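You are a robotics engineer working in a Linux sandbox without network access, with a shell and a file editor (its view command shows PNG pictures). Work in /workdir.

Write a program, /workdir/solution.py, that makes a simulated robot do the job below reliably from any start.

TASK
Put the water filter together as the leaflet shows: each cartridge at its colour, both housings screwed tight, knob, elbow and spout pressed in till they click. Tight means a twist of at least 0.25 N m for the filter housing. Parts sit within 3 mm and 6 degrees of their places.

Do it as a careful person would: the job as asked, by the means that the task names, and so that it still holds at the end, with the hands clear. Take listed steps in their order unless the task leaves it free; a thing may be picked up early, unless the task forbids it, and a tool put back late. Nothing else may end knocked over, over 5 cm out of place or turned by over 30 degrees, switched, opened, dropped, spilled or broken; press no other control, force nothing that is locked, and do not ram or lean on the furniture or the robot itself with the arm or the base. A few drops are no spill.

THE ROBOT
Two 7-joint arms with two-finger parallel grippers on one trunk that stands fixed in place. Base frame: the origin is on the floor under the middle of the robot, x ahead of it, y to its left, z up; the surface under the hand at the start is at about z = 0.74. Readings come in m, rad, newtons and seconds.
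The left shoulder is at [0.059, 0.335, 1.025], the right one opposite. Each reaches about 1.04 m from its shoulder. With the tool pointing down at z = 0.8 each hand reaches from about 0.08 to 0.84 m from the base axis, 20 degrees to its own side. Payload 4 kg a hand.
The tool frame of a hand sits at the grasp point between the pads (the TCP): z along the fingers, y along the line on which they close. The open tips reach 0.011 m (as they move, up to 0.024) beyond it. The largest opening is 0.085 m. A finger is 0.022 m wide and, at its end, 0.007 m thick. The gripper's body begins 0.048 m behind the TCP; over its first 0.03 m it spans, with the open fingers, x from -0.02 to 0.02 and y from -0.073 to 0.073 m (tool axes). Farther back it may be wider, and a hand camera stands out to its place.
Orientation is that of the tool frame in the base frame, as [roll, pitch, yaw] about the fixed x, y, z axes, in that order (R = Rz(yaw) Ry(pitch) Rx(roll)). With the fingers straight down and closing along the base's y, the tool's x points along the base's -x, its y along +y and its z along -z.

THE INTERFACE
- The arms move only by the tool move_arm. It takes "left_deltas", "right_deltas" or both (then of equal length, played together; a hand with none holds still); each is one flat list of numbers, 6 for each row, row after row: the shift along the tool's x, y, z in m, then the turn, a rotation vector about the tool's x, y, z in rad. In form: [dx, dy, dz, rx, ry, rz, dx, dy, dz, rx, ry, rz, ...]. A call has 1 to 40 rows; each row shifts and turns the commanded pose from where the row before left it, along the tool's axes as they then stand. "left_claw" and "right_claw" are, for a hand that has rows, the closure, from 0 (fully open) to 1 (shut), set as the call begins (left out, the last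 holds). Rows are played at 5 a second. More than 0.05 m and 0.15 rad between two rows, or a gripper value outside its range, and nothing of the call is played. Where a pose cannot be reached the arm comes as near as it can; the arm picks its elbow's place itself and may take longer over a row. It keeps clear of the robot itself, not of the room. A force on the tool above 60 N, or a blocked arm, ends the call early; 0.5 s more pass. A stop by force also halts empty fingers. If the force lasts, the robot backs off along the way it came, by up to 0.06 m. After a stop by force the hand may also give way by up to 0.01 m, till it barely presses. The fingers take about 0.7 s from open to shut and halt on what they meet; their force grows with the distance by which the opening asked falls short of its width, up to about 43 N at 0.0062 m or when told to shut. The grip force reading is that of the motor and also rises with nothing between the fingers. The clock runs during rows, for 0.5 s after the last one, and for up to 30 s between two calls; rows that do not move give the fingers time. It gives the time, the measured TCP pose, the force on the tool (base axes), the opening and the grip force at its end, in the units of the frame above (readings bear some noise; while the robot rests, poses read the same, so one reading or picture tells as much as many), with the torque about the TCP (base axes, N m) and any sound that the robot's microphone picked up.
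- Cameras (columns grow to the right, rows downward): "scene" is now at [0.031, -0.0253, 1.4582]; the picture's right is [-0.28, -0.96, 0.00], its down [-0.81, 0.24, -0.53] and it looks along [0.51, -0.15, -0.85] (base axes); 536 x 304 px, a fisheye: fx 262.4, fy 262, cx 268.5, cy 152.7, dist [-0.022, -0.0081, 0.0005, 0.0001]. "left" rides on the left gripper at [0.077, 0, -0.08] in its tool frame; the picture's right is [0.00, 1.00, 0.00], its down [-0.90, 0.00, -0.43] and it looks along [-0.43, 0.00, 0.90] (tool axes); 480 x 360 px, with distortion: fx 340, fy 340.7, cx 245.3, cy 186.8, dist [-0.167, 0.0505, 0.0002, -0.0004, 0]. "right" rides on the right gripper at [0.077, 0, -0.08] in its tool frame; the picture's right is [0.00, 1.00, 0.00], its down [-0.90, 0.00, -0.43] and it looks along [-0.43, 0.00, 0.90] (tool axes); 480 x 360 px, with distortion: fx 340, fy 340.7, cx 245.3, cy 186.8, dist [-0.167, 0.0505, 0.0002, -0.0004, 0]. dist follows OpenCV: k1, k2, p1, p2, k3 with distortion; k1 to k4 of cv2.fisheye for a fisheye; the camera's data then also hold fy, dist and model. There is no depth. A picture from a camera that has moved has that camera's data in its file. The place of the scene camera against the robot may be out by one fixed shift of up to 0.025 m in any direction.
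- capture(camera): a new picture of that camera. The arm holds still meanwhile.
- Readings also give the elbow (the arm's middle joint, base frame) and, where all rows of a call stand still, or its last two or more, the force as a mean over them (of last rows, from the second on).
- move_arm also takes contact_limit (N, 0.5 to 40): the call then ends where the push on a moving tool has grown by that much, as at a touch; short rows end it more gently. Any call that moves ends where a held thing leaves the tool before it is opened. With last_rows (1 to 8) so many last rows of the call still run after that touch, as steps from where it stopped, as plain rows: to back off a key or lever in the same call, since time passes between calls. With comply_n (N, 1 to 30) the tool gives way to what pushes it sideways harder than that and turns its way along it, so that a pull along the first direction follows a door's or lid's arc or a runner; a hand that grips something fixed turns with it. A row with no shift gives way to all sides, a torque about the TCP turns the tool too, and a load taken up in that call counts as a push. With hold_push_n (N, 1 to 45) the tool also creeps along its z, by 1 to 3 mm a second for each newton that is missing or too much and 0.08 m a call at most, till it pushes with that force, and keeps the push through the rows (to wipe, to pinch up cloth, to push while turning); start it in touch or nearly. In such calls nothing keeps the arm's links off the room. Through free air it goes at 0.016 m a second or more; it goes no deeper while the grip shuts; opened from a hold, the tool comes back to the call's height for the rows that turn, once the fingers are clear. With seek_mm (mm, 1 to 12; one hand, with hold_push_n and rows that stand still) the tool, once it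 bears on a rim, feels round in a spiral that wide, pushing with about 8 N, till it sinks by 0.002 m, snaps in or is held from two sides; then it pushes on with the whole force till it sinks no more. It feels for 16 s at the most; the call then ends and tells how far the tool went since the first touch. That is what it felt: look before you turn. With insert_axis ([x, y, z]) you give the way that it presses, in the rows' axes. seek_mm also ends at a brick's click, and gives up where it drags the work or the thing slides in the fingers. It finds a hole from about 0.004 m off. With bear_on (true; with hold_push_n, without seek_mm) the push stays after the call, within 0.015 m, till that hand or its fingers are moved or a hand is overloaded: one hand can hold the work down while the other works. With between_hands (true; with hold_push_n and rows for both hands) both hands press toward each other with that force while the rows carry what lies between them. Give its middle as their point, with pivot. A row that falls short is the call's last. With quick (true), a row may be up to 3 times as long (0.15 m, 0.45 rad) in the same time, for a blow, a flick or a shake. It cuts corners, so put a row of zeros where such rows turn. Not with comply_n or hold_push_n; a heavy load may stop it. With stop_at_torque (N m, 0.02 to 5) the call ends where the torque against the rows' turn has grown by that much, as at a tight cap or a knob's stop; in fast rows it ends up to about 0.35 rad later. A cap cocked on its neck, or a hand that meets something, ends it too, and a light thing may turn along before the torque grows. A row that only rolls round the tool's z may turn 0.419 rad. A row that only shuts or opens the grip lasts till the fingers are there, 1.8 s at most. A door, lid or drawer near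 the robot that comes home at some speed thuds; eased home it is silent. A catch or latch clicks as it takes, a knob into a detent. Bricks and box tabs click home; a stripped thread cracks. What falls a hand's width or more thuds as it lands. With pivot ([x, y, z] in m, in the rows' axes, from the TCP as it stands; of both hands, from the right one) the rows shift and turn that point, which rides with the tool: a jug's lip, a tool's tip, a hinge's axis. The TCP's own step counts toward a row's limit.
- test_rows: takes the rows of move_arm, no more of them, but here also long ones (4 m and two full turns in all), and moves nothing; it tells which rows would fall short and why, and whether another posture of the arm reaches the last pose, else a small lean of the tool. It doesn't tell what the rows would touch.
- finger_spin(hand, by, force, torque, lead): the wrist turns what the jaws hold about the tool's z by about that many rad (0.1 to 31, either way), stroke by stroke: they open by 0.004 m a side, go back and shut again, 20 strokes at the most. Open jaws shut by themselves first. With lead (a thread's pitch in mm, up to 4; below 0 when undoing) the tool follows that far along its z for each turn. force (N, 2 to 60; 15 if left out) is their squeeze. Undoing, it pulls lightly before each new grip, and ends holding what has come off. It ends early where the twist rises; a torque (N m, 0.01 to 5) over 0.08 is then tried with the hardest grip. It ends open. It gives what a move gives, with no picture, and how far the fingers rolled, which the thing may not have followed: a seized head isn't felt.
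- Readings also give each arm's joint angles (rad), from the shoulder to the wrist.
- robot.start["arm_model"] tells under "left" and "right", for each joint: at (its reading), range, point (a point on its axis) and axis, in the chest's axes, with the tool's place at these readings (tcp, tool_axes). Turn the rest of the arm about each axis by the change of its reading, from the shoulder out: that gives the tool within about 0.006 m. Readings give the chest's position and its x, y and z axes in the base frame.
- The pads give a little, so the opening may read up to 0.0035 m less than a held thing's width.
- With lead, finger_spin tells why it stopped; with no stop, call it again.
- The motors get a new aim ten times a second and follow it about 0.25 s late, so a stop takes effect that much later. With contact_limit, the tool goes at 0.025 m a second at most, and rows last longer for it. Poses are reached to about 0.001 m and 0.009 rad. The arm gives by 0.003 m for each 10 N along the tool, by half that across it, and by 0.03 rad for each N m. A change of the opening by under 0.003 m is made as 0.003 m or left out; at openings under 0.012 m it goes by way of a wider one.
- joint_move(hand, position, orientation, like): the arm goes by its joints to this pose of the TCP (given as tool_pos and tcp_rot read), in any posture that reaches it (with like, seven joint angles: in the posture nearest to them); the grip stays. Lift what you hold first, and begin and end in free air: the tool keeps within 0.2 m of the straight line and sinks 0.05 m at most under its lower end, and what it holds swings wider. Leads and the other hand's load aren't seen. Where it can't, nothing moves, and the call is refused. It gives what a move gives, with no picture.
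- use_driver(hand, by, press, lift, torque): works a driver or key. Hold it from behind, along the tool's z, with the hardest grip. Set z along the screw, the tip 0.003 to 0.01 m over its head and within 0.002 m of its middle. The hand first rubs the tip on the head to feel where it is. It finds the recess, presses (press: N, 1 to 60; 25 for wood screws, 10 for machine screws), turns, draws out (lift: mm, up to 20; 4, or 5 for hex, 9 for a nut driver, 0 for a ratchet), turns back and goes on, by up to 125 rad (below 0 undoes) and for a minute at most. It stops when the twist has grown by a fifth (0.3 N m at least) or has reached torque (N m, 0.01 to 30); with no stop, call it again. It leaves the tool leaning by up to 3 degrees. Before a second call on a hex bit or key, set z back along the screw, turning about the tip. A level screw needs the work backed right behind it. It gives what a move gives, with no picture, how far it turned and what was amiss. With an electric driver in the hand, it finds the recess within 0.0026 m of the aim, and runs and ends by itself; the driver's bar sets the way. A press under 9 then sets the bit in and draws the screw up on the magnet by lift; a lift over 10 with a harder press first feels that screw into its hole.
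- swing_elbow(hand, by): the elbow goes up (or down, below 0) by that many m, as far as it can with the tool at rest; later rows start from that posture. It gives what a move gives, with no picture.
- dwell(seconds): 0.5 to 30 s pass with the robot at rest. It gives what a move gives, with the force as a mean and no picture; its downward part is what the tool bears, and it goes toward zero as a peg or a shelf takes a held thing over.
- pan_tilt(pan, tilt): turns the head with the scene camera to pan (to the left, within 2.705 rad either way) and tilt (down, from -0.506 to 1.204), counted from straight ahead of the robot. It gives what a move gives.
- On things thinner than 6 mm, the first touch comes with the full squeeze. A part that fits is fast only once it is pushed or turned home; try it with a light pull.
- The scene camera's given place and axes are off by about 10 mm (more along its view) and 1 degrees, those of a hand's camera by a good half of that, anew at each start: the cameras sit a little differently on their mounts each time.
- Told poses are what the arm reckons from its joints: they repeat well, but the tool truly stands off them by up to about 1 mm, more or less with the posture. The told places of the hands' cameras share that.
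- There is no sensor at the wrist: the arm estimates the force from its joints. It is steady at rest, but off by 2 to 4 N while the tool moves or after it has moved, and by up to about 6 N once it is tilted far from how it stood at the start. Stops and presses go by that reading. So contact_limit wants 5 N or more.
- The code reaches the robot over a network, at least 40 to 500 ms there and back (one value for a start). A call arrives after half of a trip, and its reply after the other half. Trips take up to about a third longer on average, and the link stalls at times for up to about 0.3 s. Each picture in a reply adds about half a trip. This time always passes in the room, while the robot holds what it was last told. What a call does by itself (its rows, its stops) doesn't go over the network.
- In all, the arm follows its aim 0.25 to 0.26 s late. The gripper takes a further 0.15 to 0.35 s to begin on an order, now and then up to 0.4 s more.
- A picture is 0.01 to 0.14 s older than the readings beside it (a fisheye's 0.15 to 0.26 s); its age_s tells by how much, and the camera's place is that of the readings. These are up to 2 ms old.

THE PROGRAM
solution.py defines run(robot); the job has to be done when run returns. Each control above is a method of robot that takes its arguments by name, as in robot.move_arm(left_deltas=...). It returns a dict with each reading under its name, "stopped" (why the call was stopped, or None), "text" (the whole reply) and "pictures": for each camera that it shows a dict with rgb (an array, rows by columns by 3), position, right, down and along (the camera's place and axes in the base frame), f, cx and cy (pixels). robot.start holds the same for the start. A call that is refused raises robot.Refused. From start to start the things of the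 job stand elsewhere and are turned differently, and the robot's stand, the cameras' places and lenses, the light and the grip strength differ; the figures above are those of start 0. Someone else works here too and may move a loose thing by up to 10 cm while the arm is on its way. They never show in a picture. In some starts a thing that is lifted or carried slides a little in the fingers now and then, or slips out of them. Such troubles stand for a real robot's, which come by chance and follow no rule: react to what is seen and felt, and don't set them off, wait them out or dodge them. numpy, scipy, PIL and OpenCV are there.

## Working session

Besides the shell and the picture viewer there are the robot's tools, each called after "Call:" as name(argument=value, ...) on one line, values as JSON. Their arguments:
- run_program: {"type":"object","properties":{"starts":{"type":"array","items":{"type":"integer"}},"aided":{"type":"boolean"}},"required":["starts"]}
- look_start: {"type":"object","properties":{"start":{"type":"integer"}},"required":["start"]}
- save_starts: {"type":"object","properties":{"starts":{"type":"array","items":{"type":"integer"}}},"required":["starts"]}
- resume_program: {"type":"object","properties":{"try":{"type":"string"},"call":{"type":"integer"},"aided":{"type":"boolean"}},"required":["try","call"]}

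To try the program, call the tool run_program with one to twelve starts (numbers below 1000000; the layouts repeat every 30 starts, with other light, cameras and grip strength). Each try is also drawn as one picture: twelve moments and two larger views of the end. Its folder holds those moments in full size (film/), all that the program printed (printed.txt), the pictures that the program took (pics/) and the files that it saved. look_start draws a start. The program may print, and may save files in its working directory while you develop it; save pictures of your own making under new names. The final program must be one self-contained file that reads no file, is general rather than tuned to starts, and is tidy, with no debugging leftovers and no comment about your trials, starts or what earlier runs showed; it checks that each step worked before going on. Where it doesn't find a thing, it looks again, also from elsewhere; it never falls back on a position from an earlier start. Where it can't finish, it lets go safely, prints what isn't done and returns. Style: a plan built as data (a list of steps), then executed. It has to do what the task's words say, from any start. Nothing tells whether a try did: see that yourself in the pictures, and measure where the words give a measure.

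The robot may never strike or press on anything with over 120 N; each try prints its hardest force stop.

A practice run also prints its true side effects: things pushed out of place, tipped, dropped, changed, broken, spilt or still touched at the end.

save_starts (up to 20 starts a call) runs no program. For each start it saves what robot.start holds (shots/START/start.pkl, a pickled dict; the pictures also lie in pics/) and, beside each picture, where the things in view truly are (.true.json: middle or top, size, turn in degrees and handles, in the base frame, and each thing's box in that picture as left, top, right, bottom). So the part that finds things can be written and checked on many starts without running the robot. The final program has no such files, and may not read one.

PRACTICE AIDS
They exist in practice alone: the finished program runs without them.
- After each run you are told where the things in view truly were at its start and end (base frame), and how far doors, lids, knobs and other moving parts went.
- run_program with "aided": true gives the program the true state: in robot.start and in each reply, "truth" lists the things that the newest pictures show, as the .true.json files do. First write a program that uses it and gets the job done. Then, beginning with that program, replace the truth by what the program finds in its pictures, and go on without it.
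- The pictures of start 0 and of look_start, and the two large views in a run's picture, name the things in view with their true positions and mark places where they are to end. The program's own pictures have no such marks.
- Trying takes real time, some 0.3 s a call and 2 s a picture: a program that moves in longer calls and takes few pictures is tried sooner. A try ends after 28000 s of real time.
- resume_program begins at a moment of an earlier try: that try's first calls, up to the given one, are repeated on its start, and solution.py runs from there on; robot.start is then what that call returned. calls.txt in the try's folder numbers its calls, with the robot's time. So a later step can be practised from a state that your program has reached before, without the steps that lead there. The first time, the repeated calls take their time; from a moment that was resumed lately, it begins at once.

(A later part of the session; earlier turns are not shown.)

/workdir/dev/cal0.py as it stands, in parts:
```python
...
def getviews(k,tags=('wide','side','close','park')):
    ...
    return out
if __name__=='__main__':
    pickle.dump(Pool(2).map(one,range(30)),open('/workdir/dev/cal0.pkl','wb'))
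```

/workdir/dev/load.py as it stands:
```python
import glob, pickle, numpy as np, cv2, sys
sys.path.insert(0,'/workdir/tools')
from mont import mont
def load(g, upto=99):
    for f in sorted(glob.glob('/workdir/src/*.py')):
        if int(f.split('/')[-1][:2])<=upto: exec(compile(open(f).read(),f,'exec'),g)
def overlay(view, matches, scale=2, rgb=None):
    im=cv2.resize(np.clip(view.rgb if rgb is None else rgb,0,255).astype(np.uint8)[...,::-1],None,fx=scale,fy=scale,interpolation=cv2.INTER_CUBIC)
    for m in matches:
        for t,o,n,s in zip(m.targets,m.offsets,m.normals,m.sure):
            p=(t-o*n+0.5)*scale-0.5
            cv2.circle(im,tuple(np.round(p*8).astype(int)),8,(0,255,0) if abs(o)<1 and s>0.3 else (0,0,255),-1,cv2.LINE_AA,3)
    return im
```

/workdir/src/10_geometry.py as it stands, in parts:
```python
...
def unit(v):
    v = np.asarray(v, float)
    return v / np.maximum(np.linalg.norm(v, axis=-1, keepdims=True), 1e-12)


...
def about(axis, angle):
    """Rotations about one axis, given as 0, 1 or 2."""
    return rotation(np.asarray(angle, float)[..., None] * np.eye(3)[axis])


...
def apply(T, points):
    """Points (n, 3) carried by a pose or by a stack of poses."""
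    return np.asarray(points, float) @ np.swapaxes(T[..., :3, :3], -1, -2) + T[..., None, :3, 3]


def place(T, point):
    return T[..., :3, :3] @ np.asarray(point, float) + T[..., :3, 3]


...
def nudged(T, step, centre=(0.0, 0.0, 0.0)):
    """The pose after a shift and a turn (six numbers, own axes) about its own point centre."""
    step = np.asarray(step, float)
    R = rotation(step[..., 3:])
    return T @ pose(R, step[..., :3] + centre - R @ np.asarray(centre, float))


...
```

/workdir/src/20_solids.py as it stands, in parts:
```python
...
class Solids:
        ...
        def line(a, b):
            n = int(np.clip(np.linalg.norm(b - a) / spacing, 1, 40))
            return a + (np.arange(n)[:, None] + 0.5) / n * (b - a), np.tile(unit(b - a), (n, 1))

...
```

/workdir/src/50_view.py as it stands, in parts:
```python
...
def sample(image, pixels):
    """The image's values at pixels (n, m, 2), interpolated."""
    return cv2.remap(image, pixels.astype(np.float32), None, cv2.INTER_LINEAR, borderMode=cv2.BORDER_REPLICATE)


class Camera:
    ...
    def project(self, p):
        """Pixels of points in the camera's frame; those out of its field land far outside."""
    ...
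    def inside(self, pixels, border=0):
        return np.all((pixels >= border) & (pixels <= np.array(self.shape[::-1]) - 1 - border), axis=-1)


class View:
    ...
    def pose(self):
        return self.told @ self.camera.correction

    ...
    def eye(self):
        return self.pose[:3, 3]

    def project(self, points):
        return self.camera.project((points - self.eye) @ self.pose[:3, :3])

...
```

View /workdir/v/a.png

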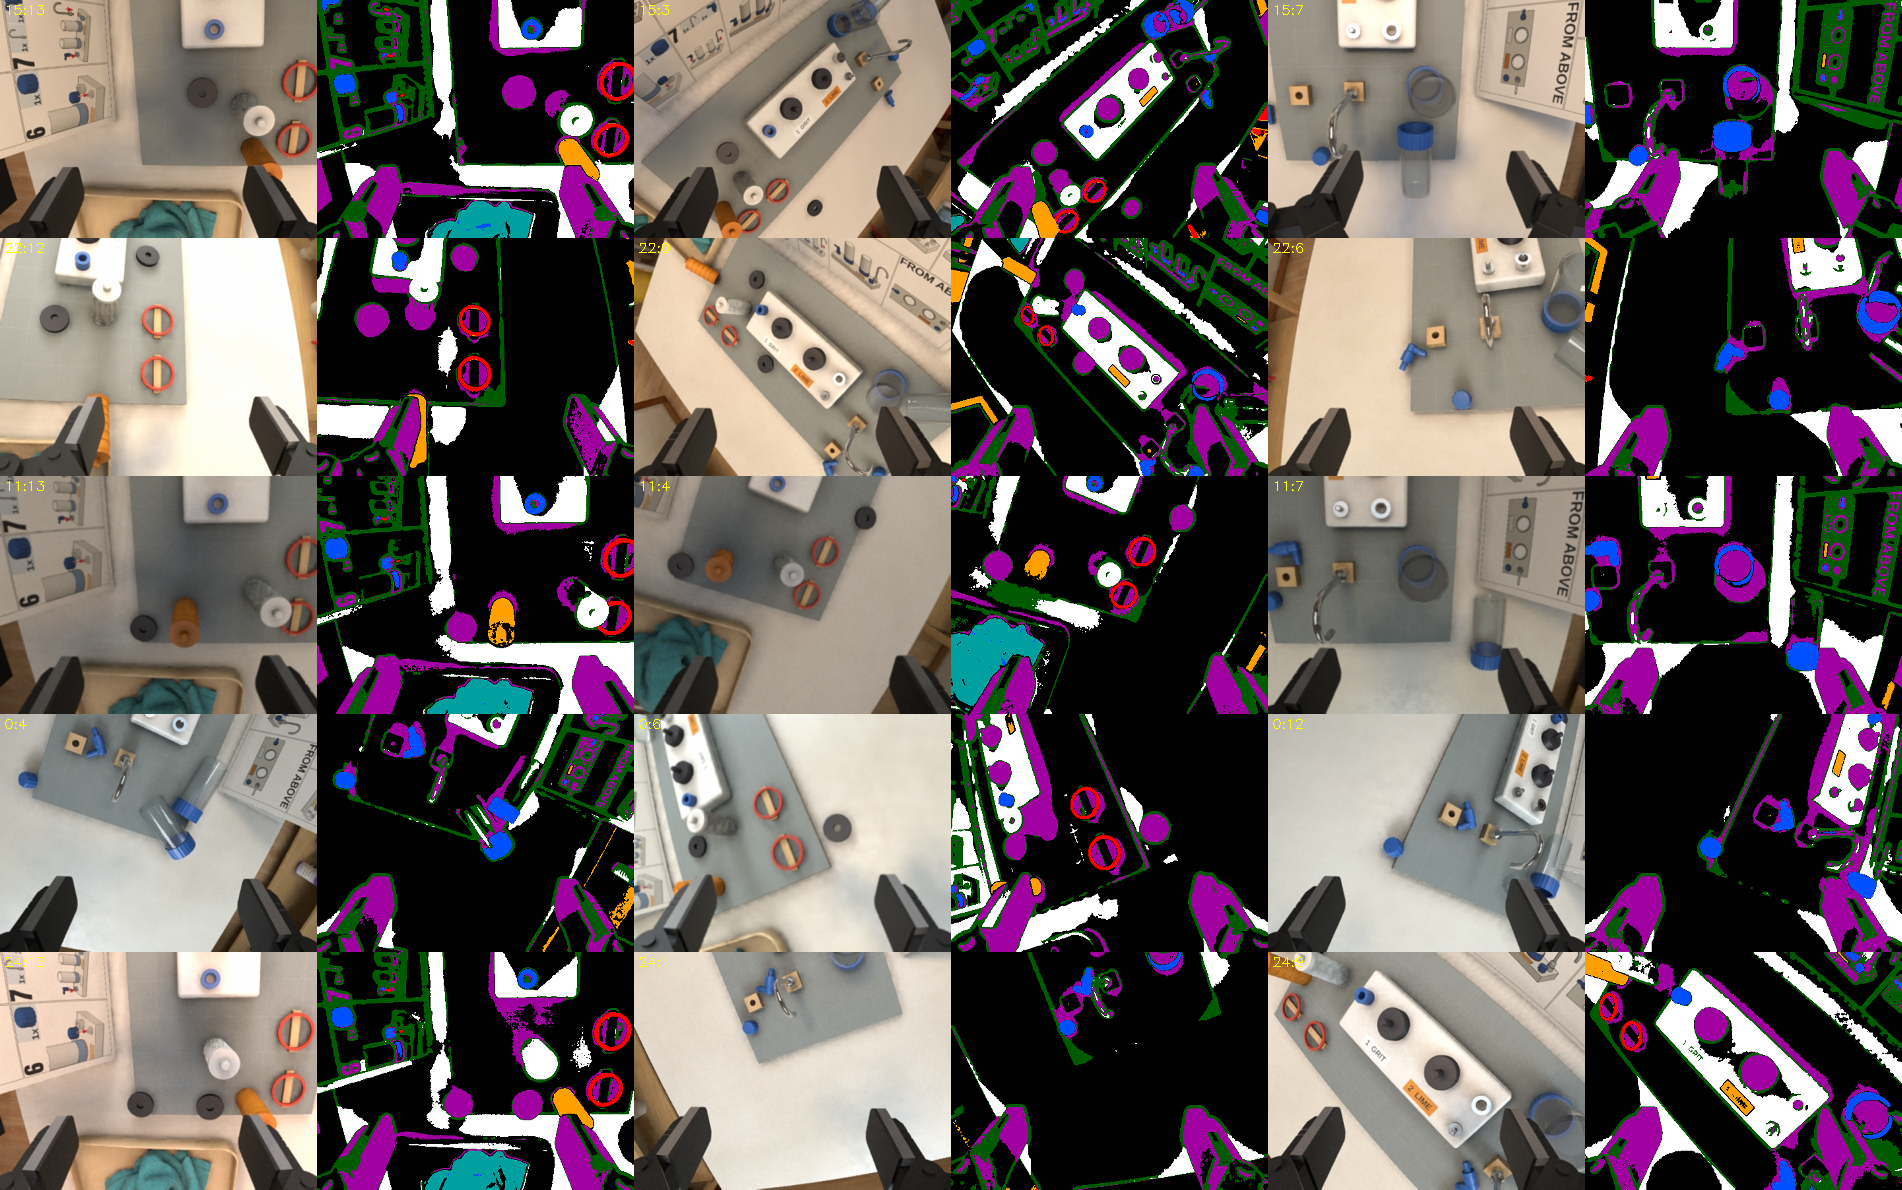

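```bash
cd /workdir/dev; cat > leaf.py <<'E'
from cal0 import *
X=pickle.load(open('cal0.pkl','rb'))
def cal(k,tags=('wide','side','close','park')):
    d,cams,V,tr=getviews(k,tags)
    for h in cams: cams[h].correction=nudged(np.eye(4),X[k][h][:6])
    return d,V,tr
if __name__=='__main__':
  data=[]
  for k in (3,16,13,17,24,21):
    d,V,tr=cal(k); t=[t for t in tr if 'leaflet' in t['name']][0]
    data.append((pose(about(2,np.radians(t['yaw'])),[*t['centre'][:2],.74]),V))
  def rect(foot,lean,res=2):
    u,w=np.meshgrid(np.arange(-230,230,res),np.arange(310,-10,-res)); P=np.stack([u,foot+w*np.sin(lean),w*np.cos(lean)],-1)/1000; out=[]
    for L,V in data:
        for v in V:
            p=v.project(apply(L,P.reshape(-1,3))).reshape(u.shape+(2,)); ok=v.camera.inside(p,2)&(p[...,1]<280)
            n=L[:3,:3]@[0,-np.cos(lean),np.sin(lean)]
            if ok.mean()>.1 and unit(v.eye-place(L,[0,-.05,.13]))@n>.35: out.append((sample(v.rgb,p),ok))
    return out
  def sc(f,l):
    R=rect(f,l,3); a=0;n=0
    for im,ok in R:
        g=im.mean(2); g=(g-cv2.blur(g,(7,7)))/cv2.blur(g,(7,7)); a=a+g*ok; n=n+ok
    return ((a/(n+2))[5:-8,10:-10]**2).sum()
  from scipy.optimize import minimize
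  best=max(((sc(f,np.radians(l)),f,l) for f in (-100,-95,-90) for l in (14,18,22,26,30))); print(best)
  r=minimize(lambda x:-sc(x[0],np.radians(x[1])),best[1:],method='Nelder-Mead',options=dict(maxfev=40,initial_simplex=np.array(best[1:])+[[0,0],[2,0],[0,1.5]])); print(r.x,r.fun)
  R=rect(r.x[0],np.radians(r.x[1]),.5); im=sum(i*o[...,None] for i,o in R)/(sum(o for i,o in R)[...,None]+1e-3)
  im=np.clip(im*1.3,0,255).astype(np.uint8)[...,::-1].copy()
  for u in range(-200,201,50): cv2.putText(im,str(u),(int((u+230)*2)-10,635),0,.4,(0,0,255)); cv2.line(im,((u+230)*2,612),((u+230)*2,622),(0,0,255))
  for w in range(0,301,50): cv2.putText(im,str(w),(0,int((310-w)*2)+4),0,.4,(0,0,255)); cv2.line(im,(26,(310-w)*2),(36,(310-w)*2),(0,0,255))
  # tray from above at z=30
  d,V,tr=cal(3); S=d['S']; u,w=np.meshgrid(np.arange(-640,-280,.56),np.arange(285,-75,-.56)); o=[]
  for v in (V[5],V[13]):
      p=v.project(apply(S,np.stack([u,w,0*u+28],-1).reshape(-1,3)/1000)).reshape(u.shape+(2,)); o.append((sample(v.rgb,p)*v.camera.inside(p)[...,None]).astype(np.uint8)[:640,:,::-1])
  cv2.imwrite('/workdir/v/a.png',np.hstack([im,o[0]]))
E
python3 leaf.py; python3 - <<'E'
import sys; sys.path.insert(0,'/workdir/dev')
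from cal0 import *
for k in range(30):
    d,cams,V,tr=getviews(k); print(k,len(tr),[(t['name'].split()[-1][:4]+t['name'][:1],t['tilt']) for t in tr if t.get('tilt',0)>1 and 'spout' not in t['name']])
E
```

```text
(np.float64(97.95762066387084), -100, 30)
[-99.17357159  29.68055034] -98.23613443017723
0 16 [('housf', 91), ('housf', 91), ('elboi', 91), ('knobv', 36)]
1 17 [('cartr', 66), ('housf', 99), ('elboi', 83)]
2 17 [('housf', 91), ('housf', 81), ('elboi', 104)]
3 17 [('cartr', 61), ('elboi', 91)]
4 17 [('ringc', 19), ('housf', 91), ('housf', 90)]
5 17 [('housf', 84), ('elboi', 91)]
6 17 [('housf', 91), ('elboi', 91)]
7 17 [('housf', 91), ('housf', 91), ('elboi', 91)]
8 16 [('housf', 91), ('housf', 84), ('elboi', 91)]
9 17 [('housf', 91), ('housf', 91), ('elboi', 91)]
10 17 [('housf', 92), ('elboi', 91)]
11 17 [('housf', 91), ('elboi', 91)]
12 17 [('cartr', 59), ('housf', 91), ('housf', 91), ('elboi', 69)]
13 17 [('housf', 90), ('elboi', 91)]
14 17 [('ringc', 36), ('housf', 91), ('housf', 93)]
15 17 [('housf', 93), ('elboi', 91)]
16 17 [('housf', 95), ('elboi', 91)]
17 17 [('housf', 83), ('elboi', 91)]
18 17 [('ringc', 33), ('elboi', 91)]
19 17 [('housf', 89), ('elboi', 91)]
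20 17 [('ringc', 33), ('housf', 91), ('elboi', 91)]
21 17 [('housf', 90), ('housf', 91), ('elboi', 6)]
22 17 [('cartr', 55), ('housf', 91), ('elboi', 91)]
23 16 [('cartr', 60), ('housf', 92), ('elboi', 108)]
24 17 [('housf', 91), ('elboi', 91)]
25 17 [('cartr', 65), ('housf', 91), ('housf', 93), ('elboi', 91)]
26 17 [('housf', 91)]
27 16 [('cartr', 64), ('ringc', 32), ('housf', 91), ('elboi', 91)]
28 16 [('housf', 92), ('elboi', 91)]
29 17 [('ringc', 35), ('housf', 91), ('housf', 87), ('elboi', 91)]
```

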